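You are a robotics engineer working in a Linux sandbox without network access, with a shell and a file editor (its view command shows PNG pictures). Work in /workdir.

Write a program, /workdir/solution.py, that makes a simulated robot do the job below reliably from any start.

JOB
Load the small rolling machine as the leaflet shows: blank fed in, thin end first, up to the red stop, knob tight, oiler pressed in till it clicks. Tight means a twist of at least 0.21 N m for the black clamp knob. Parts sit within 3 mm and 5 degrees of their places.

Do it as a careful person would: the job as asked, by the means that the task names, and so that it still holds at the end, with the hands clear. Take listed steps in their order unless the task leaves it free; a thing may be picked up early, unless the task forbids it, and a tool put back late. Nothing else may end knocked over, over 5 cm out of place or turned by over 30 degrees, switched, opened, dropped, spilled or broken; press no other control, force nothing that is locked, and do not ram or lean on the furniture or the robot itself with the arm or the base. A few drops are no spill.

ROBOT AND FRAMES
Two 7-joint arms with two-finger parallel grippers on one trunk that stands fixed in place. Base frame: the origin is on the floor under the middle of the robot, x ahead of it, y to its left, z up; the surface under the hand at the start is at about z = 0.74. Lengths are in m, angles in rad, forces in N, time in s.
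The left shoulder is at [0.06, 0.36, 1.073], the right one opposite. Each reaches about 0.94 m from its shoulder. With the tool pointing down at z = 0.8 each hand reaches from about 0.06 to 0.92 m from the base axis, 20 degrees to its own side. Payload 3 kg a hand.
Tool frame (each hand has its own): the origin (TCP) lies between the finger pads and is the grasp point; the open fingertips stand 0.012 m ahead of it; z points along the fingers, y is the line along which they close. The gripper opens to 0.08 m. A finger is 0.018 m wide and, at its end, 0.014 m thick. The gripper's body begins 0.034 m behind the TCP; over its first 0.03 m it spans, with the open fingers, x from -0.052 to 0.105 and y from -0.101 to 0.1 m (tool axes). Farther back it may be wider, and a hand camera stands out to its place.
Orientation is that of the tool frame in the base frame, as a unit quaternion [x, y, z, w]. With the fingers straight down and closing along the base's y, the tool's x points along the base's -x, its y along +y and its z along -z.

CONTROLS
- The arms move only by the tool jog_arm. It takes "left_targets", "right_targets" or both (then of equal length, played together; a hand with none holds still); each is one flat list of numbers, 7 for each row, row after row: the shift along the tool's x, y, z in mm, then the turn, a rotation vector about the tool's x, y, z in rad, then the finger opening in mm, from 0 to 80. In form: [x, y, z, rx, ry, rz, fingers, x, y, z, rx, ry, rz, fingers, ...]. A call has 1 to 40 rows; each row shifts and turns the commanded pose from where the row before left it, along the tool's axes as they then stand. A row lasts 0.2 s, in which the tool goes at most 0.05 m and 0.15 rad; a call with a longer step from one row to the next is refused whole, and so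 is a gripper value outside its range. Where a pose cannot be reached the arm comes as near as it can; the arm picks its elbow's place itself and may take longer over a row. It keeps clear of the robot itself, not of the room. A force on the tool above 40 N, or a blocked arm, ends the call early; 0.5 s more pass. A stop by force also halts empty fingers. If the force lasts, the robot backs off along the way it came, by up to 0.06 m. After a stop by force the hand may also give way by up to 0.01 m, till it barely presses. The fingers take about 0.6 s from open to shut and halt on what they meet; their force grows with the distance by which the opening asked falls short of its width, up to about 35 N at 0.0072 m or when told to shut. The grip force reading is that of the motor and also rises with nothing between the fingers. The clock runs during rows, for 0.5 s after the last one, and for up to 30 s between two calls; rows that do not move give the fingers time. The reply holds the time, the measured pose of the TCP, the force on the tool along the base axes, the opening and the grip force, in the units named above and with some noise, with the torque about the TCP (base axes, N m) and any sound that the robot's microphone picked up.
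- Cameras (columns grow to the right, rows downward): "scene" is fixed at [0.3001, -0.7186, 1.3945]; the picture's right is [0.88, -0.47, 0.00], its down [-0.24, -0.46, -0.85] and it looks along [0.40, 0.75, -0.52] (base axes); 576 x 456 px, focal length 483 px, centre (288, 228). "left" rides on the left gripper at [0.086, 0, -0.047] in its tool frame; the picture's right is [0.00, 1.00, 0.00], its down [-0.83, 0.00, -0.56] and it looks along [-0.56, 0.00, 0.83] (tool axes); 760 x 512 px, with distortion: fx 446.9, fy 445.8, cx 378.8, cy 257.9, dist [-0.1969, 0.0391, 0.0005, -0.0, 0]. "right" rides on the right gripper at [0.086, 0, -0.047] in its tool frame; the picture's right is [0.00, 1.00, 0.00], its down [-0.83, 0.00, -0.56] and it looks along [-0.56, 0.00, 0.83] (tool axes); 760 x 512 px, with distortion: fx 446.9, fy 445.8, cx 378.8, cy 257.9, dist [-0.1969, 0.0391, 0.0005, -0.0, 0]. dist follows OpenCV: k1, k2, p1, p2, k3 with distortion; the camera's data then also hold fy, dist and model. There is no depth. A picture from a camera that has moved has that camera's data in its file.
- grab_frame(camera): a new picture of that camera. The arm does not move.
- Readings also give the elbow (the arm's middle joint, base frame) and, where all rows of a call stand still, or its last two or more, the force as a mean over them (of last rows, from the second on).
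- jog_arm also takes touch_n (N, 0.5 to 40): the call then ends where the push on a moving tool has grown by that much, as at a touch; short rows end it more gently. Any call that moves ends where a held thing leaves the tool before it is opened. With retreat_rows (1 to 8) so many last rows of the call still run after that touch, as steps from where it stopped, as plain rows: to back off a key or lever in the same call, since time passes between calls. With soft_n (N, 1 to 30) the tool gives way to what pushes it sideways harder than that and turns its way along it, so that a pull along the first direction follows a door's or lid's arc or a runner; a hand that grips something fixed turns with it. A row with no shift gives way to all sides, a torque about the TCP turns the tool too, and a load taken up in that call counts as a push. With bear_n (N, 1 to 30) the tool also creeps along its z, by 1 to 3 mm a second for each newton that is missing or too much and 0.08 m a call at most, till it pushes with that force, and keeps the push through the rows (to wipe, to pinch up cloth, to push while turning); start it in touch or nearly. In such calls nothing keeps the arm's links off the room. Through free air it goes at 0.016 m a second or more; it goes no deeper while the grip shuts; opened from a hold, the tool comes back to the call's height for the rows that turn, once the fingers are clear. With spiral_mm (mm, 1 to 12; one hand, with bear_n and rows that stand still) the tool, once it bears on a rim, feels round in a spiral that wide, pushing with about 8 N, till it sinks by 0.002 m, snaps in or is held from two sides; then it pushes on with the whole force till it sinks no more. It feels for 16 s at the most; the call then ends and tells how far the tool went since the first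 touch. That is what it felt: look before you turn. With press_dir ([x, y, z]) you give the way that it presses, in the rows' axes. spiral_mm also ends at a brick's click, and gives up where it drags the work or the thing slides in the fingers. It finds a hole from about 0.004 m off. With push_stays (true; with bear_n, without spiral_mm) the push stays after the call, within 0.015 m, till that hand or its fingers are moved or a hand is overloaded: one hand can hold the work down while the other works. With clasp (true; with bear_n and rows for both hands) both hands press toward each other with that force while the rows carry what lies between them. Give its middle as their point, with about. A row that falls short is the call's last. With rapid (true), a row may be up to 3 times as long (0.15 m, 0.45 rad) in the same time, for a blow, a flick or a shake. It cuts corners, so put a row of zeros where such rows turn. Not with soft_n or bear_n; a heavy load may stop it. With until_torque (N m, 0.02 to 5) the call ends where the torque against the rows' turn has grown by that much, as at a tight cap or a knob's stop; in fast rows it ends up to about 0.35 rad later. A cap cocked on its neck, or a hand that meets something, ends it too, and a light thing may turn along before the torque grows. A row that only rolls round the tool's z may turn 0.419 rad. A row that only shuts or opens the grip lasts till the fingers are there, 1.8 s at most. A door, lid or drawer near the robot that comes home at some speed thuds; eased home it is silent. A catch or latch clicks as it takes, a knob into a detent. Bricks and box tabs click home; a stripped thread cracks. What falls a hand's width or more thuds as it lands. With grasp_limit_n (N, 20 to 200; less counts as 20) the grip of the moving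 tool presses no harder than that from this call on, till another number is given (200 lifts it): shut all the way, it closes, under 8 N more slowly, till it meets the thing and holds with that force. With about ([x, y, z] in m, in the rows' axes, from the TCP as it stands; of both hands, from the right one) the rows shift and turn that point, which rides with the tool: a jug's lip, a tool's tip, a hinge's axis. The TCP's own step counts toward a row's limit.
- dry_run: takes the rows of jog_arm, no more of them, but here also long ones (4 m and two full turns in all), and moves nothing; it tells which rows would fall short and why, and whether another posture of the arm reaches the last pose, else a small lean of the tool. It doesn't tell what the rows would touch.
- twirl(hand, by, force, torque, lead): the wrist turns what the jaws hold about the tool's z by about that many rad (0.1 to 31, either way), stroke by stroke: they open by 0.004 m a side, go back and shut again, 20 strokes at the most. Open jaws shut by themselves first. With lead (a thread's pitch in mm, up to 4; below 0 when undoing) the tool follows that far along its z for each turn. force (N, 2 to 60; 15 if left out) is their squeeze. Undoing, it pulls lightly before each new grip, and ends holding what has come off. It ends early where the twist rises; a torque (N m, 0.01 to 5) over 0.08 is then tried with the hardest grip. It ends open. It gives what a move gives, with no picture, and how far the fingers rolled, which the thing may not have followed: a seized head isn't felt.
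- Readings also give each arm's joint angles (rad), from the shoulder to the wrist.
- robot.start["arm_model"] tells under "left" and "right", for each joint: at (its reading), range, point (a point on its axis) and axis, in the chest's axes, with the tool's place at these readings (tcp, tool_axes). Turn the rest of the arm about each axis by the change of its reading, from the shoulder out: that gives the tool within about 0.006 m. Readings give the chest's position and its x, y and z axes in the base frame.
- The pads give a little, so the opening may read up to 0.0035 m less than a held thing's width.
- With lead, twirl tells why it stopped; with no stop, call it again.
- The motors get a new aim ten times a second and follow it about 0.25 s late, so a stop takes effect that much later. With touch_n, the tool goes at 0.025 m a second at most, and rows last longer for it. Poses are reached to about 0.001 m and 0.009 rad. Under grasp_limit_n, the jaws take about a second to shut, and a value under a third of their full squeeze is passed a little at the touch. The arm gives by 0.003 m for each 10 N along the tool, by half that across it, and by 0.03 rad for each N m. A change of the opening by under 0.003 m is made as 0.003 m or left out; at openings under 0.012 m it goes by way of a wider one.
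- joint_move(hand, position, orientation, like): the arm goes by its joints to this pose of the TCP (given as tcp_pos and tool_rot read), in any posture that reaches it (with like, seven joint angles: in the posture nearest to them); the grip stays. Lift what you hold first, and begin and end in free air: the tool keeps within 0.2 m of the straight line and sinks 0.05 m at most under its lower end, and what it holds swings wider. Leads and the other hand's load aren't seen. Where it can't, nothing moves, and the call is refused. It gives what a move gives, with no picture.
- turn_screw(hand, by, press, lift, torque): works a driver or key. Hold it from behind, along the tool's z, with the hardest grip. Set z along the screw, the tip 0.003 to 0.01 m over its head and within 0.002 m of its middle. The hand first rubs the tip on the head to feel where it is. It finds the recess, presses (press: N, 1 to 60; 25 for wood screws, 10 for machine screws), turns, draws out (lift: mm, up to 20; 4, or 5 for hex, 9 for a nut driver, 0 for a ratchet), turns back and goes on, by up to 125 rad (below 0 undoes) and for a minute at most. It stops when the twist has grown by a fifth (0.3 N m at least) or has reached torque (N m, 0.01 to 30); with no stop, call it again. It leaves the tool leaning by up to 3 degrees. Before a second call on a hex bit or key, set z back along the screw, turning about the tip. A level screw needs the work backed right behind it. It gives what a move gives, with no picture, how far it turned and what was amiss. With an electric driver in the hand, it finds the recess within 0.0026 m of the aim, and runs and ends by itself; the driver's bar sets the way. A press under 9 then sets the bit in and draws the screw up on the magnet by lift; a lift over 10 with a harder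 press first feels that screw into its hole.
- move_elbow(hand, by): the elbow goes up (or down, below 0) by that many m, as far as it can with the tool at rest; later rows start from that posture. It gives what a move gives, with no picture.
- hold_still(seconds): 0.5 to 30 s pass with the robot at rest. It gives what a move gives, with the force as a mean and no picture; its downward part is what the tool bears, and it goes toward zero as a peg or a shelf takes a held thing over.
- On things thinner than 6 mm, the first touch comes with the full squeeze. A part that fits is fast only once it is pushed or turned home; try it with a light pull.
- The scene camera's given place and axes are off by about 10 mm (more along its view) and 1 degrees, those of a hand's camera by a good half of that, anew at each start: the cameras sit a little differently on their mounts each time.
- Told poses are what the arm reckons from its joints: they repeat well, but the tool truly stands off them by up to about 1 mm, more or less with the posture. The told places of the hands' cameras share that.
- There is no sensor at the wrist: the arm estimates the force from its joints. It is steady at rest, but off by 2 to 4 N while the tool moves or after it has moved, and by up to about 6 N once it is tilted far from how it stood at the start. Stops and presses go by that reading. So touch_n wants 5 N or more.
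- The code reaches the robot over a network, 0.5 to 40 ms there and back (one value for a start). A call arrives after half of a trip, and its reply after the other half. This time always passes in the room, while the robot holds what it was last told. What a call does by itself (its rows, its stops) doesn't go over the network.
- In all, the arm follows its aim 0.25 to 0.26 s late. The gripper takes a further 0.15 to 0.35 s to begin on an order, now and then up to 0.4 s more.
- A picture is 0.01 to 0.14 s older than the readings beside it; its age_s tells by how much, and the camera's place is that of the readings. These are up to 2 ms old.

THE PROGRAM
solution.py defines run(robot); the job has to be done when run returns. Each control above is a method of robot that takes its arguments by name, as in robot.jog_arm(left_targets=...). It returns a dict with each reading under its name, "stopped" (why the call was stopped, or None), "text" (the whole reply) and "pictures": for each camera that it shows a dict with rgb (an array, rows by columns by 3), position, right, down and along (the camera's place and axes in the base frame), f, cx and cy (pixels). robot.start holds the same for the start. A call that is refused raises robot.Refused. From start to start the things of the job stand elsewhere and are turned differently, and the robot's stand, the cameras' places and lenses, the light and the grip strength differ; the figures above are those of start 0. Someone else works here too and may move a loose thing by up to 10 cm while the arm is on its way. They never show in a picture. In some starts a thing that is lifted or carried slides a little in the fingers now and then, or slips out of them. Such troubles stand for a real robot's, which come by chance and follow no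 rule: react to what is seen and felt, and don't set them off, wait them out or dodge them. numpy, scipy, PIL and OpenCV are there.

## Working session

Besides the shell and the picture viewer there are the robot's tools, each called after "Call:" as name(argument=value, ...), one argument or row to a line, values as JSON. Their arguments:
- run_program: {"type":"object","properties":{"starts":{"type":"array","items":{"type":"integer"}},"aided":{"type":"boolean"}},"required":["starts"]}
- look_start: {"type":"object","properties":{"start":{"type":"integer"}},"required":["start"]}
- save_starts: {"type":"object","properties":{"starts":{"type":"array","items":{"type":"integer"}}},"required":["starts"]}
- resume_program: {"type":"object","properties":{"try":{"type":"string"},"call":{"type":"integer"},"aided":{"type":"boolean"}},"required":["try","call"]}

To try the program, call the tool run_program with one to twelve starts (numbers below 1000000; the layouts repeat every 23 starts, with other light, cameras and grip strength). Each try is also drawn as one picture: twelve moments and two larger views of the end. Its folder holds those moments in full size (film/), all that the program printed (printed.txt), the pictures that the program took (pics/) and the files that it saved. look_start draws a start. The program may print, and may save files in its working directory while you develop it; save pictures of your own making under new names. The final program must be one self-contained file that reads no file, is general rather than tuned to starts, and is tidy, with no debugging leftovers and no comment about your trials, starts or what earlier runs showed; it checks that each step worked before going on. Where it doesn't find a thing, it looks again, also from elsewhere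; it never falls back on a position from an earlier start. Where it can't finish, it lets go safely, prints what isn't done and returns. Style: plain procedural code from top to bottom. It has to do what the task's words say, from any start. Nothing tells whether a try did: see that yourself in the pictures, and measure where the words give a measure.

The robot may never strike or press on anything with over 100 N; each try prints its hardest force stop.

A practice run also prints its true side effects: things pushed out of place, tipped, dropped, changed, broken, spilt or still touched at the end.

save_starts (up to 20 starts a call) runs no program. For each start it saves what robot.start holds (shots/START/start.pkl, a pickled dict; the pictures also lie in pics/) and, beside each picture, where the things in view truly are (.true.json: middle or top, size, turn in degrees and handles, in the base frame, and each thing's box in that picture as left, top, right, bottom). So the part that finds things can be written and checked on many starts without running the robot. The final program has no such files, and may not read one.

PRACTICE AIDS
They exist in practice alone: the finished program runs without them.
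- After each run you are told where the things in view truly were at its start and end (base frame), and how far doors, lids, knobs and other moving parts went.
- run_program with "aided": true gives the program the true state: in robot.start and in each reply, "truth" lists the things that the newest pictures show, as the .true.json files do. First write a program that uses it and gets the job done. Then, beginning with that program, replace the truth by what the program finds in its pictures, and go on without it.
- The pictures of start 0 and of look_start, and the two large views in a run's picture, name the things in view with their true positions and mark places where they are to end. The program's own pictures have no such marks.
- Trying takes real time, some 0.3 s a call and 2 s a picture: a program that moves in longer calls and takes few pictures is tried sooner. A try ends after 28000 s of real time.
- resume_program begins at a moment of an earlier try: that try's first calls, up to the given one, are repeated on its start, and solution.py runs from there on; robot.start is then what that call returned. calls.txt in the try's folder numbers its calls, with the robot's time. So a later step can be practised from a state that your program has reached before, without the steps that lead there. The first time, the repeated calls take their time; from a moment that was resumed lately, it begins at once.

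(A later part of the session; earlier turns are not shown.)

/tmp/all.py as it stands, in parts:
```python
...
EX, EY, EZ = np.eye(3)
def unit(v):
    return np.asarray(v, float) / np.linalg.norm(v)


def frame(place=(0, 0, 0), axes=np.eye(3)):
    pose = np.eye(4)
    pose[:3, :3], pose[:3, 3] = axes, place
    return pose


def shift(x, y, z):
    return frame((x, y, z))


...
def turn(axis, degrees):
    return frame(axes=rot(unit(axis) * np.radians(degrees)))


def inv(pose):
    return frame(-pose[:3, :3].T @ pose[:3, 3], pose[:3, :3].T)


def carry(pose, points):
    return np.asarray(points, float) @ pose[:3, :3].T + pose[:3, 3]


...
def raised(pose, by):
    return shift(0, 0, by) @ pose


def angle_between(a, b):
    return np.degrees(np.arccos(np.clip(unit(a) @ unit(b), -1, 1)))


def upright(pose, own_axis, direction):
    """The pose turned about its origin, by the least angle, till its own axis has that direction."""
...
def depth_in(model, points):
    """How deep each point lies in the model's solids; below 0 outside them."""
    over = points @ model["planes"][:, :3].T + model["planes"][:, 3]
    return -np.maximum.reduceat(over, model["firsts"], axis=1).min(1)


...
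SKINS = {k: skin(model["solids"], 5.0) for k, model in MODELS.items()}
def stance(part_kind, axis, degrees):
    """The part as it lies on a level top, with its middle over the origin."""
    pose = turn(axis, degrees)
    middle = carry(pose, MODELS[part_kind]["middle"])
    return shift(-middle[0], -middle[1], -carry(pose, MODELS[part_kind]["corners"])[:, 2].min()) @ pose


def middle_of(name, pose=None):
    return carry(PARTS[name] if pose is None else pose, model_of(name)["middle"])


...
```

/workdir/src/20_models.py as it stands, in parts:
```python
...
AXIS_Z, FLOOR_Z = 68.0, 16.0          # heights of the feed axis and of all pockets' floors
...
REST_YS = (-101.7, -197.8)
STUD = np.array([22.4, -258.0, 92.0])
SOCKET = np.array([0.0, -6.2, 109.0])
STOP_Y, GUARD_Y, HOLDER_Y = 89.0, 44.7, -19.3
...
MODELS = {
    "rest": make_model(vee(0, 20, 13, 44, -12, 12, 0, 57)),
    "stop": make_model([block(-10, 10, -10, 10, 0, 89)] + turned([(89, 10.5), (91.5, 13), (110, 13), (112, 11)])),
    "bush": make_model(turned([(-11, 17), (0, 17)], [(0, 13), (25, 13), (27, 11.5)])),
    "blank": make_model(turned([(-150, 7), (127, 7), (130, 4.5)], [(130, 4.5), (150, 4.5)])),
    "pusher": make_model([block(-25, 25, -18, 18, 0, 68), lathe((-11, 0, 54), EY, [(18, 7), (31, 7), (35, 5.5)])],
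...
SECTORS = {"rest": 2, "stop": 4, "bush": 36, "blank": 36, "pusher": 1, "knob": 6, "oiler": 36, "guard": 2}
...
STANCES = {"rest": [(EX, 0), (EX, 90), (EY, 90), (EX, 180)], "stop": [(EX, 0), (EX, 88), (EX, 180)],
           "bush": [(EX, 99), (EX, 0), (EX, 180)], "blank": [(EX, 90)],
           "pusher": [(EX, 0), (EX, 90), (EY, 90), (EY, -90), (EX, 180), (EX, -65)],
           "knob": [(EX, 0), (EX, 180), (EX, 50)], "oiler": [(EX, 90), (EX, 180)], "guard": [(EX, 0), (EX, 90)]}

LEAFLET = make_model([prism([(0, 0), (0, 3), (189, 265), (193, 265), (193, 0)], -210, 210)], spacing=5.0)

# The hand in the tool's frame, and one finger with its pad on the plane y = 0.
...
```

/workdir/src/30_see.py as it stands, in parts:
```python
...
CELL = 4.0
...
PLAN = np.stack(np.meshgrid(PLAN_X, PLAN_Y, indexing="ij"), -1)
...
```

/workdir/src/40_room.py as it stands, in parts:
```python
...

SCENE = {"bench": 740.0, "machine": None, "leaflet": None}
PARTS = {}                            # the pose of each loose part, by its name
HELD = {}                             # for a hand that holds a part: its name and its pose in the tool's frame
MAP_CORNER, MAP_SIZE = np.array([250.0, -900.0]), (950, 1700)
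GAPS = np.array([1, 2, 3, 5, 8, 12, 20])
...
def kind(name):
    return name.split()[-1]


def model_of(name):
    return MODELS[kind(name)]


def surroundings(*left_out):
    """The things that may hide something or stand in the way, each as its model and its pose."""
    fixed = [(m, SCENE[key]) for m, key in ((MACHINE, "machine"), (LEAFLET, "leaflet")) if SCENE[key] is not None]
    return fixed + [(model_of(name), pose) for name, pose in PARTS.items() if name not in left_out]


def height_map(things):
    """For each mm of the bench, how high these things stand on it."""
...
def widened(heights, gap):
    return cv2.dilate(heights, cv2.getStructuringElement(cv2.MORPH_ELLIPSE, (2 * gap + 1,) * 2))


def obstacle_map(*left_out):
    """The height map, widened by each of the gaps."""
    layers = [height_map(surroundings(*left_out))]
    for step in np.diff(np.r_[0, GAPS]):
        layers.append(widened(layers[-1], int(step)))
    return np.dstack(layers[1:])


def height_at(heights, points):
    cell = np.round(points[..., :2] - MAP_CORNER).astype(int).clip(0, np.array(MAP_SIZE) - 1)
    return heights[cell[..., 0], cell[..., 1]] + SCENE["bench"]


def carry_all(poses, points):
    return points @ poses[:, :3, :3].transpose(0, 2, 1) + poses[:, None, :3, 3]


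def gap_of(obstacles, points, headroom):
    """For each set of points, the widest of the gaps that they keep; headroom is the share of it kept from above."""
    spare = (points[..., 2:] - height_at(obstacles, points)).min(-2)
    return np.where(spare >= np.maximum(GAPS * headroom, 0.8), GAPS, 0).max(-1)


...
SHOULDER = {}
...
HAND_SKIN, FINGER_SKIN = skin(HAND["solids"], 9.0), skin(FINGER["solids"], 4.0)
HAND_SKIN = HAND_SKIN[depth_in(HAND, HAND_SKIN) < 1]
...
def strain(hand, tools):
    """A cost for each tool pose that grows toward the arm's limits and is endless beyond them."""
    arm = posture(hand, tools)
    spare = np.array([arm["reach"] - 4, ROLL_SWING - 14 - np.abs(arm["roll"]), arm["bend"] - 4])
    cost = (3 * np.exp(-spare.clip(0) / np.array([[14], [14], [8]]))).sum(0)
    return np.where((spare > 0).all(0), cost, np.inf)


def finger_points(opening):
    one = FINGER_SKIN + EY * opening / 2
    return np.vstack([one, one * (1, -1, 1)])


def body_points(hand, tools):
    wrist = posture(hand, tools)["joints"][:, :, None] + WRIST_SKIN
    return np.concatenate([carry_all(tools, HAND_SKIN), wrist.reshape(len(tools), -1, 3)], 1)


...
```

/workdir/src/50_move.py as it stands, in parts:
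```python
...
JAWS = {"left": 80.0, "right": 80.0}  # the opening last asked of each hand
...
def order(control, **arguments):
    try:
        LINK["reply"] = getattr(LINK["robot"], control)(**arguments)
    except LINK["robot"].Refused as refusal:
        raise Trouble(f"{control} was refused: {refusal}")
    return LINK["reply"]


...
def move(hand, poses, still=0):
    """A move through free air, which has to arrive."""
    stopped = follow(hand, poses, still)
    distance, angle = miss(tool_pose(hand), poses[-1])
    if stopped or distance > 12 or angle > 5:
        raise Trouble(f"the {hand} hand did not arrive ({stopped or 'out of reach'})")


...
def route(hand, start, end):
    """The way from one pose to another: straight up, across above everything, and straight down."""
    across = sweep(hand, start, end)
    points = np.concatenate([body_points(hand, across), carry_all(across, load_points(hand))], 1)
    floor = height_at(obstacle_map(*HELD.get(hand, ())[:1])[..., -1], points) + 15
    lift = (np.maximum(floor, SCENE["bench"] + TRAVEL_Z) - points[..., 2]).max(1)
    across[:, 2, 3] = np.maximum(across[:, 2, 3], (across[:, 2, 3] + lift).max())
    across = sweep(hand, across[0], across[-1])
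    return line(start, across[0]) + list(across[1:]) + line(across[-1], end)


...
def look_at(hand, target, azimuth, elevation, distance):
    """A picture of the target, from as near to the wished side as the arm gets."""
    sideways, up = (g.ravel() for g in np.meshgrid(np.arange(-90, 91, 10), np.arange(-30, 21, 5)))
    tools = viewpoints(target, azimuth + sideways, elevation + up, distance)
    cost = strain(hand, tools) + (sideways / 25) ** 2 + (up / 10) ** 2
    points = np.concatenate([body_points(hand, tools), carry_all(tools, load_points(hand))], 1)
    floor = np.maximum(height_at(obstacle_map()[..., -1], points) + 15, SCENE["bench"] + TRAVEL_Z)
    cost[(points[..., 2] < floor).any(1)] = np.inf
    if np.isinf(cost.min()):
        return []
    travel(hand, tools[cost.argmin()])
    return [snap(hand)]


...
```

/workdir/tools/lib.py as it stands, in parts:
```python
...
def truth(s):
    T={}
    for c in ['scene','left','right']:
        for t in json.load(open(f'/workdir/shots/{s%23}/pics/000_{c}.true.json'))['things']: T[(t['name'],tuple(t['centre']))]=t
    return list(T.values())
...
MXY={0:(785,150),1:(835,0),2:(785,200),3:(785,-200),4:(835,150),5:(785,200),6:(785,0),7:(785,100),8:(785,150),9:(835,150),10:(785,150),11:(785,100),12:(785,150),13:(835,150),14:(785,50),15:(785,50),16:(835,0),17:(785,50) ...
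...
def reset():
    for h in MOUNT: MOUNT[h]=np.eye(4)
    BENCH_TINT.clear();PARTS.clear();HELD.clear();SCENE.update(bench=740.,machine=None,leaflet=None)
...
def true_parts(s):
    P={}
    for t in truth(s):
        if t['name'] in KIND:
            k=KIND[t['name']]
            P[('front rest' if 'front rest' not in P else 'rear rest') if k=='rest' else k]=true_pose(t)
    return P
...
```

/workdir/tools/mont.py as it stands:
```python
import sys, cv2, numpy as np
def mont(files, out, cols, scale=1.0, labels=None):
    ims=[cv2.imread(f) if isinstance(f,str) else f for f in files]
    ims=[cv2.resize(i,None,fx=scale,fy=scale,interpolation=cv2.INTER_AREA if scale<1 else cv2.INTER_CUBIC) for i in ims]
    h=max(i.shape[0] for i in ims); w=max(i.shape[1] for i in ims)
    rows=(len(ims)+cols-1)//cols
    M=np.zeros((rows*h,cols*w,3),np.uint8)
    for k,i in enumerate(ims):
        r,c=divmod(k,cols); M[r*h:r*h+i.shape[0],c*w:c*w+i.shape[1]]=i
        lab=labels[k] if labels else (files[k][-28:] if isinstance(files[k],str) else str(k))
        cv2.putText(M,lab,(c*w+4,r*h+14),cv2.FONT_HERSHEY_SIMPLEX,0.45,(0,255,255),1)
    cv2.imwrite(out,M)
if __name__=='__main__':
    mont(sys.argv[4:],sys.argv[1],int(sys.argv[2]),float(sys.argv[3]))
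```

```bash
cd /workdir && cat > src/70_plan.py <<'EOF'

# ---------------------------------------------------------------- choosing a grasp

MOST_LEAN = 66.0
SPREADS = (8, 14, 24)                 # by how much the jaws may be opened beyond a part's width


def grasp_set(part_kind, pinches):
    """Grasps as tool poses in the part's frame, from (point, turn of the jaws about z, width, cost, depths)."""
    poses, widths, costs = [], [], []
    for point, yaw, span, cost, depths in pinches:
        for pitch in range(0, 360, 10):
            for flip in (0, 180):
                for depth in depths:
                    pose = frame(point) @ turn(EZ, yaw) @ turn(EY, pitch) @ turn(EZ, flip) @ shift(0, 0, -depth)
                    hand = np.vstack([HAND_SKIN[HAND_SKIN[:, 2] > -110], finger_points(span + 5)])
                    if depth_in(MODELS[part_kind], carry(pose, hand[::2])).max() < -1.5:
                        poses.append(pose), widths.append(span), costs.append(cost + 0.1 * depth)
    return {"poses": np.array(poses), "widths": np.array(widths), "costs": np.array(costs)}


GRASPS = {part_kind: grasp_set(part_kind, pinches) for part_kind, pinches in {
    "rest": [((0, 0, 34), 0, 24, 0.0, (0,)), ((0, 0, 44), 90, 40, 0.1, (0,)), ((0, 0, 30), 90, 40, 0.6, (0,))],
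    "stop": [((0, 0, 100.5), yaw, 26, 0.0, (0,)) for yaw in range(0, 90, 15)],
    "bush": [((0, 0, -5.5), 0, 34, 0.0, (0,))],
    "blank": [((0, 0, 12), 0, 14, 0.0, (0, 3, 6))],
    "pusher": [((0, 0, 52), 90, 50, 0.0, (0,)), ((9, 0, 52), 0, 36, 0.3, (0,)), ((0, 0, 36), 90, 50, 1.0, (0,))],
    "knob": [((0, 0, 16.5), 0, 30, 0.0, (0, 3))],
    "oiler": [((0, 0, 29.5), 0, 23, 0.0, (0, 3))],
    "guard": [((0, 0, 120), yaw, 24, 0.0, (0,)) for yaw in range(0, 180, 15)],
}.items()}


def twins(part_kind, pose):
    """All poses in which the part looks just as it does in this one."""
    if SECTORS[part_kind] == 36 and abs(pose[2, 2]) < 0.9:
        across = unit(np.cross(EZ, pose[:3, 2]))
        pose = frame(pose[:3, 3], np.c_[across, np.cross(pose[:3, 2], across), pose[:3, 2]])
    return np.array([pose @ turn(EZ, 360 * k / SECTORS[part_kind]) for k in range(SECTORS[part_kind])])


def ease(hand, tools):
    """The cost of each tool pose by its lean and by the arm's limits, there and lifted from there."""
    lean = np.degrees(np.arccos((-tools[:, 2, 2]).clip(-1, 1)))
    lifted = tools.copy()
    lifted[:, 2, 3] = np.maximum(tools[:, 2, 3] + 60, SCENE["bench"] + 230)
    cost = np.maximum(strain(hand, tools), strain(hand, lifted)) + (lean / 35) ** 2 + 6 * tools[:, 2, 1] ** 2
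    return np.where(lean < MOST_LEAN, cost, np.inf)


def room_for(hand, tools, widths, obstacles):
    """The cost of each tool pose by how near it comes to things, and the opening that keeps it clearest."""
    body = gap_of(obstacles, body_points(hand, tools), 0.7)
    sides = np.sign(finger_points(2)[:, 1:2]) * EY / 2
    gaps = np.array([gap_of(obstacles, carry_all(tools, finger_points(0) + (widths + spread).clip(max=80)[:, None, None] * sides), 0)
                     for spread in SPREADS])
    with np.errstate(divide="ignore"):
        cost = np.where(body >= 3, 12 / body, np.inf) + 5 / gaps.max(0).clip(max=8)
    return cost, (widths + np.array(SPREADS)[gaps.clip(max=8).argmax(0)]).clip(max=80)


def options(hand, name, pose, obstacles, wanted=None, sweeps=()):
    """For each grasp of a part at this pose: its least cost, and the tool pose and the opening that go with it.

    Sweeps are further shifts through which the hand has to follow the part there."""
    grasps = GRASPS[kind(name)]
    tools = twins(kind(name), pose)[:, None] @ grasps["poses"]
    cost = ease(hand, tools.reshape(-1, 4, 4)).reshape(tools.shape[:2])
    cost[:, np.zeros(cost.shape[1], bool) if wanted is None else ~wanted] = np.inf
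    cost[cost > np.sort(cost, 0)[:10][-1]] = np.inf
    opening = np.zeros(cost.shape)
    twin, grasp = np.nonzero(np.isfinite(cost))
    for first in range(0, len(twin), 100):
        some = twin[first:first + 100], grasp[first:first + 100]
        tight, opening[some] = room_for(hand, tools[some], grasps["widths"][some[1]], obstacles)
        for way, beside in sweeps:
            there = frame(way) @ tools[some]
            tight = np.maximum(tight, room_for(hand, there, grasps["widths"][some[1]], beside)[0] + 0.3 * ease(hand, there))
        cost[some] += tight
    best = cost.argmin(0), np.arange(cost.shape[1])
    return {"cost": cost[best], "tool": tools[best], "opening": opening[best]}


def map_with(name, pose, *left_out):
    return obstacle_map(surroundings(name, *left_out) + [(model_of(name), pose)])


def best_move(name, starts, ends):
    """The hand and the grasp that serve best at both ends of a move."""
    costs = {hand: starts[hand]["cost"] + ends[hand]["cost"] + GRASPS[kind(name)]["costs"] for hand in starts}
    hand = min(costs, key=lambda h: costs[h].min())
    k = costs[hand].argmin()
    return {"name": name, "hand": hand, "cost": costs[hand][k], "grasp": k, "width": GRASPS[kind(name)]["widths"][k],
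            "tool": starts[hand]["tool"][k], "opening": starts[hand]["opening"][k],
            "end": ends[hand]["tool"][k] @ inv(GRASPS[kind(name)]["poses"][k]), "release": ends[hand]["opening"][k]}


def both_options(name, pose, left_out=(), ways=()):
    obstacles = map_with(name, pose, *left_out)
    sweeps = [(way, obstacle_map(surroundings(name, *left_out))) for way in ways]
    return {hand: options(hand, name, pose, obstacles, sweeps=sweeps) for hand in JAWS}


def free_spots(name, count):
    """Places on the bench, well apart, with the most room round them and near to the robot."""
    heights = height_map(surroundings(name))
    taken = (height_at(heights, PLAN) > SCENE["bench"] + 1) | ~SCENE["top"]
    for other in set(PARTS) - {name}:
        taken |= np.linalg.norm(PLAN - middle_of(other)[:2], axis=-1) < 15
    room = ndimage.distance_transform_edt(~taken) * CELL
    needed = 16 if kind(name) == "blank" else 35
    away = np.min([np.linalg.norm(PLAN - SHOULDER[hand][:2], axis=-1) for hand in JAWS], 0)
    score = np.where(room > needed, room.clip(max=100) - 0.15 * (away - 620).clip(0) - 0.06 * np.abs(PLAN[..., 1]), -np.inf)
    spots = []
    while len(spots) < count and np.isfinite(score.max()):
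        spots.append(PLAN[np.unravel_index(score.argmax(), score.shape)])
        score[np.linalg.norm(PLAN - spots[-1], axis=-1) < 130] = -np.inf
    return spots


def set_down_poses(name, lies):
    """Poses in which the part could be put down clear of everything, on the bench's top."""
    heights = widened(height_map(surroundings(name)), 12)
    for spot in free_spots(name, 4):
        for lie in lies:
            for yaw in range(0, 360 // SECTORS[kind(name)] if lie[1] % 180 == 0 else 360, 30):
                pose = shift(*spot, SCENE["bench"]) @ turn(EZ, yaw) @ stance(kind(name), *lie)
                points = carry(pose, SKINS[kind(name)])
                cells = np.round((points[:, :2] - PLAN[0, 0]) / CELL).astype(int).clip(0, np.array(PLAN.shape[:2]) - 1)
                if height_at(heights, points).max() < SCENE["bench"] + 1 and SCENE["top"][cells[:, 0], cells[:, 1]].all():
                    yield pose


def by_way_of_bench(name, starts, ends):
    """The best first move to a place on the bench, from where a second move reaches the goal."""
    def rough(pose):
        tools = twins(kind(name), pose)[:, None] @ GRASPS[kind(name)]["poses"]
        costs = {hand: ease(hand, tools.reshape(-1, 4, 4)).reshape(tools.shape[:2]).min(0) for hand in JAWS}
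        return sum(min((side[hand]["cost"] + costs[hand]).min() for hand in JAWS) for side in (starts, ends))

    best = {"cost": np.inf}
    poses = [(rough(pose), pose) for pose in set_down_poses(name, STEADY.get(kind(name), STANCES[kind(name)]))]
    for estimate, pose in sorted(poses, key=lambda p: p[0])[:12]:
        if estimate + 2 < best["cost"]:
            between = both_options(name, pose)
            first = best_move(name, starts, between)
            first["cost"] += best_move(name, between, ends)["cost"]
            best = min(best, first, key=lambda move: move["cost"])
    return best
EOF
python - <<'EOF'
s=open('/workdir/src/40_room.py').read()
s=s.replace('''def obstacle_map(*left_out):
    """The height map, widened by each of the gaps."""
    layers = [height_map(surroundings(*left_out))]''','''def obstacle_map(things):
    """The height map, widened by each of the gaps."""
    layers = [height_map(things)]''')
s=s.replace('SCENE = {"bench": 740.0, "machine": None, "leaflet": None}','SCENE = {"bench": 740.0, "top": None, "machine": None, "leaflet": None}')
s=s.replace("MAP_CORNER, MAP_SIZE = np.array([250.0, -900.0]), (950, 1700)","MAP_CORNER, MAP_SIZE = np.array([400.0, -800.0]), (800, 1500)")
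open('/workdir/src/40_room.py','w').write(s)
s=open('/workdir/src/50_move.py').read()
s=s.replace("obstacle_map(*HELD.get(hand, ())[:1])","obstacle_map(surroundings())").replace("obstacle_map()[","obstacle_map(surroundings())[")
open('/workdir/src/50_move.py','w').write(s)
s=open('/workdir/src/20_models.py').read()
s=s.replace('''
LEAFLET =''','''STEADY = {"rest": STANCES["rest"][:3], "stop": STANCES["stop"][:2], "pusher": STANCES["pusher"][:4], "bush": STANCES["bush"][:2],
          "knob": STANCES["knob"][:1] + STANCES["knob"][2:], "oiler": STANCES["oiler"][:1]}

# Where each part belongs, in the machine's frame and in the leaflet's order.
PLACES = {"front rest": shift(0, REST_YS[0], FLOOR_Z), "rear rest": shift(0, REST_YS[1], FLOOR_Z),
          "stop": shift(0, STOP_Y, FLOOR_Z), "bush": shift(0, HOLDER_Y, AXIS_Z) @ turn(EX, -90),
          "blank": shift(0, STOP_Y - 160, AXIS_Z) @ turn(EX, -90), "pusher": shift(10.9, STUD[1], FLOOR_Z),
          "knob": shift(*STUD[:2], FLOOR_Z + 68), "oiler": shift(*(SOCKET - 9 * EZ)), "guard": shift(0, GUARD_Y, FLOOR_Z)}

LEAFLET =''')
open('/workdir/src/20_models.py','w').write(s)
EOF
cat >> tools/lib.py <<'EOF'
def true_scene(s):
    reset();SCENE['machine']=shift(*MXY[s%23],740);PARTS.update(true_parts(s))
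    L={0:(1088,42,-89),1:(1052,-205,-91),3:(1029,-472,-91),5:(1089,4,-95),7:(1115,-67,-89),8:(1026,-52,-85),13:(1024,12,-99),14:(1058,-151,-88),15:(980,-283,-94),21:(1091,-197,-72),22:(1055,-82,-95)}
    for t in truth(s):
        if t['name']=='leaflet': L[s]=(t['centre'][0]*1000,t['centre'][1]*1000,t['yaw'])
    x,y,a=L.get(s,(MXY[s][0]+240,MXY[s][1]-190,-90))
    SCENE['leaflet']=shift(x,y,740)@turn(EZ,a+90)@shift(-95,0,0)
    m=PLAN-MXY[s];SCENE['top']=(m[...,0]>-265)&(m[...,0]<300)&(m[...,1]>-560)&(m[...,1]<400)
def lean(T): return angle_between(T[:3,2],-EZ)
EOF
cat > tools/test_plan.py <<'EOF'
t0=__import__('time').time()
exec(open('/workdir/tools/lib.py').read())
print(time.time()-t0,{k:len(g['poses']) for k,g in GRASPS.items()})
for s in map(int,sys.argv[1:]):
    true_scene(s);o='%2d'%s;t=time.time()
    for name in PLACES:
        if name not in PARTS: o+=' %s:none'%name;continue
        goal=SCENE['machine']@PLACES[name];ways=[]
        if name=='bush': goal=shift(0,-8,0)@goal;ways=[(0,-22,0)]
        if name=='blank': goal=shift(0,-112,0)@goal
        if name=='knob': goal=raised(goal,4)
        a=both_options(name,PARTS[name]);b=both_options(name,goal,ways=ways);m=best_move(name,a,b)
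        o+=' %s:%s%.1f'%(name.split()[-1][:3],m['hand'][0],m['cost'])
        if np.isfinite(m['cost']): o+='(%.0f,%.0f)'%(lean(m['tool']),lean(m['end']@GRASPS[kind(name)]['poses'][m['grasp']]))
        if m['cost']>11:
            o+='[src %.1f goal %.1f'%(min(a[h]['cost'].min() for h in a),min(b[h]['cost'].min() for h in b))
            o+=' via %.1f]'%by_way_of_bench(name,a,b)['cost']
        PARTS[name]=SCENE['machine']@PLACES[name]
    print(o,'%.0fs'%(time.time()-t),flush=True)
EOF
(python tools/test_plan.py $(seq 0 11) > /tmp/a.txt 2>&1 &  python tools/test_plan.py $(seq 12 22) > /tmp/b.txt 2>&1; wait); cat /tmp/a.txt /tmp/b.txt
```

```text
2.7071783542633057 {'rest': 174, 'stop': 276, 'bush': 62, 'blank': 84, 'pusher': 78, 'knob': 144, 'oiler': 144, 'guard': 296}
 0 res:r6.7(30,30) res:r5.1(10,10) sto:l2.5(0,0) bus:l6.7(1,14) bla:r5.2(10,10) pus:r3.4(10,10) kno:r2.8(10,10) oil:linf[src 1.6 goal 1.3 via inf] gua:r14.0(50,50)[src 1.2 goal 1.3 via 5.0] 13s
 1 res:r7.0(20,20) res:r5.0(10,10) sto:l8.6(20,20) bus:r9.6(11,28) bla:r5.0(20,10) pus:r6.3(10,10) kno:r4.4(20,20) oil:linf[src inf goal 2.5 via inf] gua:r5.4(30,30) 5s
 2 res:l4.4(10,10) res:r5.0(20,20) sto:l2.5(0,0) bus:l6.0(1,10) bla:linf[src inf goal 2.0 via inf] pus:r6.7(10,10) kno:r3.2(10,10) oil:linf[src 1.6 goal 1.3 via inf] gua:linf[src 1.4 goal 1.3 via 5.2] 15s
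 3 res:linf[src inf goal 1.3 via inf] res:r12.1(40,40)[src 6.1 goal 1.2 via 11.7] sto:r5.9(10,10) bus:r4.6(11,20) bla:r10.1(36,31) pus:r3.6(10,10) kno:r3.0(0,0) oil:linf[src 1.2 goal 1.3 via inf] gua:r2.7(10,10) 15s
 4 res:linf[src 1.6 goal inf via inf] res:r7.9(20,20) sto:l3.5(10,10) bus:l7.5(1,22) bla:r6.3(14,22) pus:r14.2(20,20)[src 1.3 goal 7.3 via 14.0] kno:r3.6(20,20) oil:linf[src 2.6 goal 1.6 via inf] gua:linf[src 1.3 goal 1.6 via 5.6] 14s
 5 res:l4.4(10,10) res:r4.6(20,20) sto:l2.9(0,0) bus:linf[src 1.2 goal 4.0 via 8.2] bla:l5.0(20,10) pus:r6.1(10,10) kno:linf[src inf goal 1.6 via inf] oil:linf[src 1.3 goal 1.3 via inf] gua:linf[src 1.3 goal 1.3 via 5.1] 17s
 6 res:r2.9(10,10) res:r3.6(10,10) sto:l2.9(10,10) bus:r5.0(11,20) bla:r4.7(10,0) pus:r4.7(10,10) kno:r2.6(0,0) oil:linf[src 1.2 goal 1.6 via inf] gua:r3.7(20,20) 12s
 7 res:linf[src 1.6 goal 2.4 via 7.4] res:r4.4(0,0) sto:l2.5(0,0) bus:l5.9(1,14) bla:r3.8(0,10) pus:r8.2(20,20) kno:r3.0(10,10) oil:linf[src 1.2 goal 1.3 via inf] gua:r6.1(30,30) 13s
 8 res:r6.9(30,30) res:l7.6(20,20) sto:l2.5(0,0) bus:linf[src 1.2 goal 4.5 via 8.2] bla:r5.1(20,10) pus:r6.5(10,10) kno:r6.6(0,0) oil:linf[src 2.5 goal 1.3 via inf] gua:r14.6(50,50)[src 1.2 goal 1.3 via 5.0] 18s
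 9 res:linf[src 1.2 goal inf via inf] res:r7.5(20,20) sto:l3.5(10,10) bus:linf[src 1.2 goal 6.2 via 10.5] bla:linf[src inf goal 3.2 via inf] pus:r11.5(20,20)[src 1.2 goal 7.3 via 13.9] kno:r3.6(20,20) oil:linf[src 1.3 goal 1.6 via inf] gua:linf[src 1.2 goal 1.6 via 5.5] 17s
10 res:r6.8(30,30) res:r7.9(0,0) sto:l2.5(0,0) bus:l11.8(11,22)[src 1.2 goal 4.5 via 8.7] bla:linf[src inf goal 2.2 via inf] pus:linf[src 1.2 goal inf via inf] kno:r2.9(10,10) oil:linf[src inf goal 1.3 via inf] gua:r13.2(50,50)[src 1.4 goal 1.3 via 5.2] 10s
11 res:r4.6(20,20) res:r4.2(20,20) sto:l2.5(0,0) bus:l7.7(1,14) bla:r4.9(10,10) pus:r3.3(0,0) kno:r2.7(10,10) oil:linf[src 1.2 goal 1.3 via inf] gua:r7.5(30,30) 13s
2.68634295463562 {'rest': 174, 'stop': 276, 'bush': 62, 'blank': 84, 'pusher': 78, 'knob': 144, 'oiler': 144, 'guard': 296}
12 res:r6.7(30,30) res:linf[src inf goal 2.2 via inf] sto:l2.9(0,0) bus:l9.1(1,14) bla:linf[src inf goal 2.2 via inf] pus:r6.4(10,10) kno:r2.8(10,10) oil:linf[src 1.2 goal 1.3 via inf] gua:r13.5(50,50)[src 1.5 goal 1.3 via 5.3] 15s
13 res:linf[src 1.3 goal inf via inf] res:r9.5(20,20) sto:l3.6(10,10) bus:l10.9(1,22) bla:r6.3(14,22) pus:r11.7(20,20)[src 1.2 goal 7.3 via 13.9] kno:r3.7(20,20) oil:linf[src 3.2 goal 1.6 via inf] gua:linf[src 1.2 goal 1.6 via 5.4] 16s
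14 res:linf[src 1.6 goal inf via inf] res:linf[src 1.2 goal inf via inf] sto:l2.7(0,0) bus:linf[src inf goal 6.2 via inf] bla:linf[src inf goal inf via inf] pus:r10.4(20,20) kno:r4.1(0,0) oil:linf[src 1.2 goal 1.5 via inf] gua:r4.6(30,30) 14s
15 res:r3.3(10,10) res:r3.1(10,10) sto:l2.7(0,0) bus:linf[src inf goal 4.0 via inf] bla:r8.1(0,10) pus:r3.3(10,10) kno:r9.1(20,20) oil:linf[src inf goal 1.5 via inf] gua:r4.8(30,30) 6s
16 res:r8.9(20,20) res:r4.9(10,10) sto:l8.6(20,20) bus:r7.6(11,28) bla:r7.8(28,28) pus:r5.5(10,10) kno:r3.7(20,20) oil:linf[src 1.2 goal 2.5 via inf] gua:r5.4(30,30) 14s
17 res:r3.4(10,10) res:r2.7(0,0) sto:l2.7(0,0) bus:r5.8(11,22) bla:r4.8(20,10) pus:r3.0(0,0) kno:r2.7(10,10) oil:linf[src 1.2 goal 1.5 via inf] gua:r4.7(30,30) 12s
18 res:linf[src 1.2 goal inf via inf] res:r6.0(10,10) sto:l3.8(10,10) bus:l8.1(1,22) bla:r5.8(20,20) pus:linf[src 1.2 goal 8.4 via 12.9] kno:r3.7(20,20) oil:linf[src 1.2 goal 1.7 via inf] gua:linf[src 1.6 goal 1.6 via 6.2] 14s
19 res:r4.1(20,20) res:r7.7(10,10) sto:l2.9(0,0) bus:l5.9(1,14) bla:r5.3(10,10) pus:linf[src 1.3 goal inf via inf] kno:linf[src 1.2 goal inf via inf] oil:linf[src 1.7 goal 1.3 via inf] gua:r6.1(30,30) 13s
20 res:r6.1(20,20) res:r9.0(0,0) sto:l9.0(20,20) bus:r6.6(11,28) bla:r7.1(14,14) pus:linf[src 1.2 goal inf via inf] kno:linf[src 1.2 goal inf via inf] oil:linf[src 1.2 goal 2.5 via inf] gua:r6.4(30,30) 10s
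21 res:linf[src 1.7 goal inf via inf] res:r6.1(10,10) sto:l4.6(10,10) bus:linf[src 1.6 goal 5.7 via 10.5] bla:linf[src inf goal 2.5 via inf] pus:r5.6(10,10) kno:linf[src inf goal 1.6 via inf] oil:linf[src inf goal 1.9 via inf] gua:r8.7(40,40) 8s
22 res:r4.1(20,20) res:r5.0(10,10) sto:l2.5(0,0) bus:l5.9(1,14) bla:r6.6(0,10) pus:r8.8(20,20) kno:r2.7(10,10) oil:linf[src 1.2 goal 1.3 via inf] gua:r6.1(30,30) 12s
```

```bash
cd /workdir && python - <<'EOF'
s=open('src/70_plan.py').read()
s=s.replace('''    "rest": [((0, 0, 34), 0, 24, 0.0, (0,)), ((0, 0, 44), 90, 40, 0.1, (0,)), ((0, 0, 30), 90, 40, 0.6, (0,))],''','''    "rest": [((0, 0, 36), 0, 24, 0.0, (0,)), ((0, 0, 46), 90, 40, 0.1, (0, 6)), ((0, 0, 30), 90, 40, 0.6, (0,)),
             ((12, 0, 51), 0, 24, 1.0, (0, 4, 7))],''')
s=s.replace('''    "blank": [((0, 0, 12), 0, 14, 0.0, (0, 3, 6))],''','''    "blank": [((0, 0, z), 0, 14, abs(z - 12) / 12, (0, 3, 6)) for z in (-42, -15, 12, 28, 44)],''')
s=s.replace('''    "pusher": [((0, 0, 52), 90, 50, 0.0, (0,)), ((9, 0, 52), 0, 36, 0.3, (0,)),''','''    "pusher": [((0, 0, 56), 90, 50, 0.0, (0, 5)), ((12, 0, 56), 0, 36, 0.3, (0, 5)),''')
open('src/70_plan.py','w').write(s)
EOF
cat > /tmp/t.py <<'EOF'
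exec(open('/workdir/tools/lib.py').read())
true_scene(0)
for n in PLACES:
    if n=='oiler':break
    PARTS[n]=SCENE['machine']@PLACES[n]
a=both_options('oiler',PARTS['oiler']);b=both_options('oiler',SCENE['machine']@PLACES['oiler'])
G=GRASPS['oiler']['poses']
for k in range(len(G)):
    c=[x[h]['cost'][k] for x in(a,b) for h in x]
    if np.isfinite(c).any() and abs(G[k][2,3]-29.5)<1e-6 and G[k][0,2]>=0: print(G[k][:3,2],G[k][:3,0],np.array(c))
EOF
python /tmp/t.py
```

```text
[1. 0. 0.] [ 0.  0. -1.] [1.84  inf  inf  inf]
[1. 0. 0.] [-0.  0.  1.] [1.64  inf  inf  inf]
[ 0.87  0.   -0.5 ] [-0.5   0.   -0.87] [ inf  inf 5.03 5.02]
[ 0.87  0.   -0.5 ] [0.5  0.   0.87] [ inf  inf 4.57 4.93]
[ 0.77  0.   -0.64] [-0.64  0.   -0.77] [ inf  inf 3.87 4.02]
[ 0.77  0.   -0.64] [0.64 0.   0.77] [ inf  inf 3.67 4.13]
[ 0.64  0.   -0.77] [-0.77  0.   -0.64] [ inf  inf 3.02 3.44]
[ 0.64  0.   -0.77] [0.77 0.   0.64] [ inf  inf 2.94 3.72]
[ 0.5   0.   -0.87] [-0.87  0.   -0.5 ] [ inf  inf 2.36 3.98]
[ 0.5   0.   -0.87] [0.87 0.   0.5 ] [ inf  inf 2.37 4.53]
[ 0.34  0.   -0.94] [-0.94  0.   -0.34] [ inf  inf 1.96  inf]
[ 0.34  0.   -0.94] [0.94 0.   0.34] [ inf  inf 1.98  inf]
[ 0.17  0.   -0.98] [-0.98  0.   -0.17] [ inf  inf 1.32  inf]
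[ 0.17  0.   -0.98] [0.98 0.   0.17] [ inf  inf 1.37  inf]
[ 0.  0. -1.] [-1.  0. -0.] [ inf  inf 1.41  inf]
[ 0.  0. -1.] [1. 0. 0.] [ inf  inf 1.41  inf]
```

```bash
cd /workdir && sed -i 's/"oiler": \[((0, 0, 29.5), 0, 23, 0.0, (0, 3))\]/"oiler": [((0, 0, 28), 0, 23, 0.0, (0, 3, 6, 8))]/; s/"knob": \[((0, 0, 16.5), 0, 30, 0.0, (0, 3))\]/"knob": [((0, 0, 16.5), 0, 30, 0.0, (0, 3, 6))]/; s/"bush": \[((0, 0, -5.5), 0, 34, 0.0, (0,))\]/"bush": [((0, 0, -5.5), 0, 34, 0.0, (0, 4))]/' src/70_plan.py && python - <<'EOF'
s=open('/workdir/tools/test_plan.py').read()
a=s.index("        o+=' %s:%s");b=s.index("        PARTS[name]=")
s=s[:a]+'''        if m['cost']>9.5:
            sa,sb=[min(x[h]['cost'].min() for h in x) for x in(a,b)]
            o+=' %s:%s%.1f'%(name.split()[-1][:3],m['hand'][0],m['cost'])
            o+='[%.1f %.1f'%(sa,sb)
            v=by_way_of_bench(name,a,b)['cost'] if np.isfinite(sa+sb) else np.inf
            o+=' via %.1f'%v
            if min(v+3,m['cost'])>12:
                for x in list(PLACES)[list(PLACES).index(name)+1:]:
                    if x in PARTS and min(np.linalg.norm(middle_of(x)[:2]-middle_of(name,p)[:2]) for p in(goal,PARTS[name]))<200:
                        c=best_move(name,both_options(name,PARTS[name],[x]),both_options(name,goal,[x],ways))['cost']
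                        if c<m['cost']-1: o+=' -%s %.1f'%(x,c)
            o+=']'
'''+s[b:]
s=s.replace("        goal=SCENE['machine']@PLACES[name];ways=[]","""        goal=SCENE['machine']@PLACES[name];ways=[]
        if name=='front rest' and PARTS['rear rest'][1,3]>PARTS[name][1,3]: PARTS[name],PARTS['rear rest']=PARTS['rear rest'],PARTS[name]""")
open('/workdir/tools/test_plan.py','w').write(s)
EOF
(python tools/test_plan.py $(seq 0 11) > /tmp/a.txt 2>&1 &  python tools/test_plan.py $(seq 12 22) > /tmp/b.txt 2>&1; wait); cat /tmp/a.txt /tmp/b.txt
```

```text
2.6132915019989014 {'rest': 377, 'stop': 276, 'bush': 134, 'blank': 420, 'pusher': 184, 'knob': 216, 'oiler': 288, 'guard': 296}
 0 oil:linf[1.5 1.3 via 10.0] gua:r14.0[1.2 1.3 via 5.0] 26s
 1 oil:linf[inf 2.1 via inf] 7s
 2 bla:r9.6[2.3 1.6 via inf] gua:linf[1.4 1.3 via 5.2] 10s
 3 oil:l9.8[1.2 1.3 via 9.6] 22s
 4 gua:linf[1.3 1.6 via 5.6] 9s
 5 bus:linf[1.2 2.8 via 7.0] kno:linf[inf 1.6 via inf] gua:linf[1.3 1.3 via 5.1] 18s
 6 10s
 7 11s
 8 bus:linf[1.2 3.4 via 7.5] oil:linf[1.7 1.3 via 10.6] gua:r14.6[1.2 1.3 via 5.0] 33s
 9 bus:linf[1.2 5.4 via 10.0] bla:r9.6[1.7 2.8 via inf] gua:linf[1.2 1.6 via 5.5] 21s
10 pus:linf[1.2 3.9 via 8.1] oil:linf[inf 1.3 via inf] gua:r13.2[1.4 1.3 via 5.2] 12s
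11 8s
2.4752328395843506 {'rest': 377, 'stop': 276, 'bush': 134, 'blank': 420, 'pusher': 184, 'knob': 216, 'oiler': 288, 'guard': 296}
12 res:linf[inf 1.4 via inf] gua:r13.5[1.5 1.3 via 5.3] 13s
13 gua:linf[1.2 1.6 via 5.4] 7s
14 res:linf[1.2 inf via inf -guard 2.7] bus:linf[inf 4.2 via inf] bla:linf[1.6 2.1 via inf -guard 4.8] 24s
15 bus:r9.7[5.2 3.3 via 11.8] oil:linf[1.2 1.4 via 9.8] 30s
16 9s
17 11s
18 pus:linf[1.2 8.3 via 12.5 -guard 4.8] gua:linf[1.6 1.6 via 6.2] 13s
19 pus:linf[1.3 inf via inf -guard 2.8] kno:linf[1.2 inf via inf -guard 2.7] 10s
20 pus:linf[1.2 inf via inf -guard 4.6] kno:linf[1.2 inf via inf -guard 3.0] 8s
21 bus:linf[1.3 5.5 via 10.3] 12s
22 10s
```

```bash
cd /workdir && python - <<'EOF'
s=open('src/70_plan.py').read()
a=s.index('def grasp_set');b=s.index('def twins')
s=s[:a]+'''def grasp_set(part_kind, pinches):
    """Grasps as tool poses in the part's frame, from (point, line of closing, width, cost, how far back the TCP may lie)."""
    poses, widths, costs = [], [], []
    for point, closing, span, cost, depths in pinches:
        for pitch in range(0, 360, 10):
            for flip in (0, 180):
                for depth in depths:
                    pose = upright(frame(point), EY, closing) @ turn(EY, pitch) @ turn(EZ, flip) @ shift(0, 0, -depth)
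                    hand = np.vstack([HAND_SKIN[HAND_SKIN[:, 2] > -110], finger_points(span + 5)])
                    if depth_in(MODELS[part_kind], carry(pose, hand[::2])).max() < -1.5:
                        poses.append(pose), widths.append(span), costs.append(cost + 0.1 * depth)
    return {"poses": np.array(poses), "widths": np.array(widths), "costs": np.array(costs)}


def heading(degrees):
    return turn(EZ, degrees)[:3, 0]


GRASPS = {part_kind: grasp_set(part_kind, pinches) for part_kind, pinches in {
    "rest": [((0, 0, 36), EY, 24, 0.0, (0,)), ((0, 0, 46), EX, 40, 0.1, (0, 6)), ((0, 0, 30), EX, 40, 0.6, (0,)),
             ((12, 0, 51), EY, 24, 1.0, (0, 4, 7))],
    "stop": [((0, 0, 100.5), heading(yaw), 26, 0.0, (0,)) for yaw in range(0, 90, 15)],
    "bush": [((0, 0, -5.5), EY, 34, 0.0, (0, 4)), ((0, 0, 8), EZ, 38, 1.0, (0, 4, 8))],
    "blank": [((0, 0, z), EY, 14, abs(z - 12) / 12, (0, 3, 6)) for z in (-42, -15, 12, 28, 44)],
    "pusher": [((0, 0, 56), EX, 50, 0.0, (0, 5)), ((12, 0, 56), EY, 36, 0.3, (0, 5)), ((0, 0, 36), EX, 50, 1.0, (0,))],
    "knob": [((0, 0, 16.5), EY, 30, 0.0, (0, 3, 6))],
    "oiler": [((0, 0, 28), EY, 23, 0.0, (0, 3, 6, 8)), ((0, 0, 22.7), EZ, 45.5, 1.0, (2, 6))],
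    "guard": [((0, 0, 120), heading(yaw), 24, 0.0, (0,)) for yaw in range(0, 180, 15)],
}.items()}


'''+s[b:]
open('src/70_plan.py','w').write(s)
EOF
cat > /tmp/t.py <<'EOF'
exec(open('/workdir/tools/lib.py').read())
for s,name in((5,'knob'),(12,'front rest'),(12,'rear rest'),(1,'oiler'),(10,'oiler'),(14,'bush')):
    true_scene(s)
    for n in PLACES:
        if n==name:break
        if kind(n)!=kind(name):PARTS[n]=SCENE['machine']@PLACES[n]
    if s==14: del PARTS['guard']
    a=both_options(name,PARTS[name]);print(s,name,middle_of(name)-SCENE['machine'][:3,3],SCENE['leaflet'][:2,3],[a[h]['cost'].min() for h in a])
    if np.isinf([a[h]['cost'].min() for h in a]).all():
        ob=map_with(name,PARTS[name]);g=GRASPS[kind(name)]
        T=(twins(kind(name),PARTS[name])[:,None]@g['poses']).reshape(-1,4,4);W=np.tile(g['widths'],SECTORS[kind(name)])
        e=ease('right',T)
        for i in np.argsort(e)[:12]:
            P=body_points('right',T[i:i+1]);sp=(P[0][:,2]-height_at(ob,P)[0][:,2]);j=sp.argmin()
            print('  e %.1f lean %.0f'%(e[i],lean(T[i])),'body',gap_of(ob,P,.7),j,P[0][j]-SCENE['machine'][:3,3],carry(inv(T[i]),P[0][j]),'fing',[gap_of(ob,carry_all(T[i:i+1],finger_points(W[i]+x)),0)[0] for x in SPREADS])
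EOF
python /tmp/t.py
```

```text
5 knob [  85. -313.   12.] [994.36  12.28] [np.float64(inf), np.float64(inf)]
  e 1.2 lean 30 body [0] 864 [  25.59 -252.58   57.82] [ 22.47  68.97 -53.53] fing [np.int64(3), np.int64(5), np.int64(8)]
  e 1.2 lean 30 body [0] 864 [  25.59 -252.58   57.82] [ 22.47  68.97 -53.53] fing [np.int64(3), np.int64(5), np.int64(8)]
  e 1.2 lean 30 body [0] 1031 [  26.41 -262.57   57.72] [ 23.18  58.97 -56.82] fing [np.int64(3), np.int64(5), np.int64(8)]
  e 1.2 lean 30 body [0] 1031 [  26.41 -262.57   57.72] [ 23.18  58.97 -56.82] fing [np.int64(3), np.int64(5), np.int64(8)]
  e 1.3 lean 30 body [0] 858 [  34.53 -260.99   47.62] [ 21.06  59.26 -46.94] fing [np.int64(3), np.int64(5), np.int64(8)]
  e 1.3 lean 30 body [0] 858 [  34.53 -260.99   47.62] [ 21.06  59.26 -46.94] fing [np.int64(3), np.int64(5), np.int64(8)]
  e 1.5 lean 40 body [0] 858 [  26.18 -262.31   44.52] [ 21.06  59.26 -46.94] fing [np.int64(3), np.int64(5), np.int64(5)]
  e 1.5 lean 40 body [0] 858 [  26.18 -262.31   44.52] [ 21.06  59.26 -46.94] fing [np.int64(3), np.int64(5), np.int64(5)]
  e 1.6 lean 40 body [0] 865 [  25.24 -252.49   43.26] [ 21.41  69.12 -48.59] fing [np.int64(3), np.int64(5), np.int64(8)]
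  e 1.6 lean 40 body [0] 865 [  25.24 -252.49   43.26] [ 21.41  69.12 -48.59] fing [np.int64(3), np.int64(5), np.int64(8)]
  e 1.6 lean 30 body [0] 454 [  38.55 -241.66   43.64] [-17.   -77.73 -34.  ] fing [np.int64(3), np.int64(5), np.int64(8)]
  e 1.6 lean 30 body [0] 454 [  38.55 -241.66   43.64] [-17.   -77.73 -34.  ] fing [np.int64(3), np.int64(5), np.int64(8)]
12 front rest [-221.   80.   29.] [930. -40.] [np.float64(1.315596220194284), np.float64(1.3644137854088)]
12 rear rest [ 127. -271.   29.] [930. -40.] [np.float64(inf), np.float64(inf)]
  e 3.8 lean 50 body [0] 1356 [  52.23 -351.06    8.42] [ 99.57   2.   -53.43] fing [np.int64(3), np.int64(5), np.int64(5)]
  e 3.8 lean 50 body [0] 1356 [  52.23 -351.06    8.42] [ 99.57   2.   -53.43] fing [np.int64(3), np.int64(5), np.int64(5)]
  e 4.3 lean 60 body [0] 1369 [  53.94 -361.11  -10.16] [107.  -6. -66.] fing [np.int64(3), np.int64(5), np.int64(5)]
  e 4.3 lean 60 body [0] 1369 [  53.94 -361.11  -10.16] [107.  -6. -66.] fing [np.int64(3), np.int64(5), np.int64(5)]
  e 4.4 lean 50 body [0] 1352 [  58.84 -355.67    5.16] [101.43  -6.   -56.57] fing [np.int64(3), np.int64(3), np.int64(1)]
  e 4.4 lean 50 body [0] 1352 [  58.84 -355.67    5.16] [101.43  -6.   -56.57] fing [np.int64(3), np.int64(3), np.int64(1)]
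  e 4.8 lean 60 body [0] 1369 [  57.41 -357.25  -13.16] [107.  -6. -66.] fing [np.int64(3), np.int64(3), np.int64(0)]
  e 4.8 lean 60 body [0] 1369 [  57.41 -357.25  -13.16] [107.  -6. -66.] fing [np.int64(3), np.int64(3), np.int64(0)]
  e 5.5 lean 60 body [0] 1369 [  57.41 -357.25  -29.16] [107.  -6. -66.] fing [np.int64(0), np.int64(0), np.int64(0)]
  e 5.5 lean 60 body [0] 1369 [  57.41 -357.25  -29.16] [107.  -6. -66.] fing [np.int64(0), np.int64(0), np.int64(0)]
  e inf lean 100 body [0] 928 [  26.83 -254.82   10.15] [ 28.   -55.   -79.33] fing [np.int64(3), np.int64(5), np.int64(8)]
  e inf lean 100 body [0] 928 [  23.91 -252.18    9.45] [ 28.   -55.   -79.33] fing [np.int64(3), np.int64(5), np.int64(8)]
1 oiler [-131.   35.   16.] [ 957.01 -203.34] [np.float64(1.5811048367991656), np.float64(1.5875295018815985)]
10 oiler [ -56. -235.   12.] [930. -40.] [np.float64(inf), np.float64(inf)]
  e 0.0 lean 0 body [0] 566 [  33.49 -245.64   52.  ] [-12.88 -89.24 -34.  ] fing [np.int64(0), np.int64(0), np.int64(0)]
  e 0.0 lean 0 body [0] 566 [  33.49 -245.64   52.  ] [-12.88 -89.24 -34.  ] fing [np.int64(0), np.int64(0), np.int64(0)]
  e 0.0 lean 0 body [0] 566 [  33.49 -245.64   52.  ] [-12.88 -89.24 -34.  ] fing [np.int64(0), np.int64(0), np.int64(0)]
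  e 0.0 lean 0 body [0] 566 [  33.49 -245.64   52.  ] [-12.88 -89.24 -34.  ] fing [np.int64(0), np.int64(0), np.int64(0)]
  e 0.0 lean 0 body [0] 566 [  33.49 -245.64   52.  ] [-12.88 -89.24 -34.  ] fing [np.int64(0), np.int64(0), np.int64(0)]
  e 0.0 lean 0 body [0] 566 [  33.49 -245.64   52.  ] [-12.88 -89.24 -34.  ] fing [np.int64(0), np.int64(0), np.int64(0)]
  e 0.0 lean 0 body [0] 566 [  33.49 -245.64   52.  ] [-12.88 -89.24 -34.  ] fing [np.int64(0), np.int64(0), np.int64(0)]
  e 0.0 lean 0 body [0] 566 [  33.49 -245.64   52.  ] [-12.88 -89.24 -34.  ] fing [np.int64(0), np.int64(0), np.int64(0)]
  e 0.0 lean 0 body [0] 566 [  33.49 -245.64   52.  ] [-12.88 -89.24 -34.  ] fing [np.int64(0), np.int64(0), np.int64(0)]
  e 0.0 lean 0 body [0] 566 [  33.49 -245.64   52.  ] [-12.88 -89.24 -34.  ] fing [np.int64(0), np.int64(0), np.int64(0)]
  e 0.0 lean 0 body [0] 566 [  33.49 -245.64   52.  ] [-12.88 -89.24 -34.  ] fing [np.int64(0), np.int64(0), np.int64(0)]
  e 0.0 lean 0 body [0] 566 [  33.49 -245.64   52.  ] [-12.88 -89.24 -34.  ] fing [np.int64(0), np.int64(0), np.int64(0)]
14 bush [-55. -91.  15.] [ 963.06 -154.32] [np.float64(inf), np.float64(inf)]
  e 0.0 lean 2 body [0] 649 [ -19.85 -117.44   61.41] [ -3.61 -43.18 -34.  ] fing [np.int64(0), np.int64(0), np.int64(0)]
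  e 0.0 lean 2 body [0] 649 [ -19.85 -117.44   61.41] [ -3.61 -43.18 -34.  ] fing [np.int64(0), np.int64(0), np.int64(0)]
  e 0.0 lean 2 body [0] 649 [ -19.79 -117.32   57.42] [ -3.61 -43.18 -34.  ] fing [np.int64(0), np.int64(0), np.int64(0)]
  e 0.0 lean 2 body [0] 649 [ -19.79 -117.32   57.42] [ -3.61 -43.18 -34.  ] fing [np.int64(0), np.int64(0), np.int64(0)]
  e 0.1 lean 12 body [0] 579 [ -18.79 -115.27   63.16] [-12.88 -43.18 -34.  ] fing [np.int64(0), np.int64(0), np.int64(0)]
  e 0.1 lean 12 body [0] 579 [ -18.79 -115.27   63.16] [-12.88 -43.18 -34.  ] fing [np.int64(0), np.int64(0), np.int64(0)]
  e 0.1 lean 12 body [0] 579 [ -18.43 -114.52   59.25] [-12.88 -43.18 -34.  ] fing [np.int64(0), np.int64(0), np.int64(0)]
  e 0.1 lean 12 body [0] 579 [ -18.43 -114.52   59.25] [-12.88 -43.18 -34.  ] fing [np.int64(0), np.int64(0), np.int64(0)]
  e 0.2 lean 8 body [0] 649 [ -23.45 -110.88   66.95] [ -3.61 -43.18 -34.  ] fing [np.int64(0), np.int64(0), np.int64(0)]
  e 0.2 lean 8 body [0] 649 [ -23.45 -110.88   66.95] [ -3.61 -43.18 -34.  ] fing [np.int64(0), np.int64(0), np.int64(0)]
  e 0.2 lean 8 body [0] 649 [ -22.9  -110.96   62.99] [ -3.61 -43.18 -34.  ] fing [np.int64(0), np.int64(0), np.int64(0)]
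  e 0.2 lean 8 body [0] 649 [ -22.9  -110.96   62.99] [ -3.61 -43.18 -34.  ] fing [np.int64(0), np.int64(0), np.int64(0)]
```

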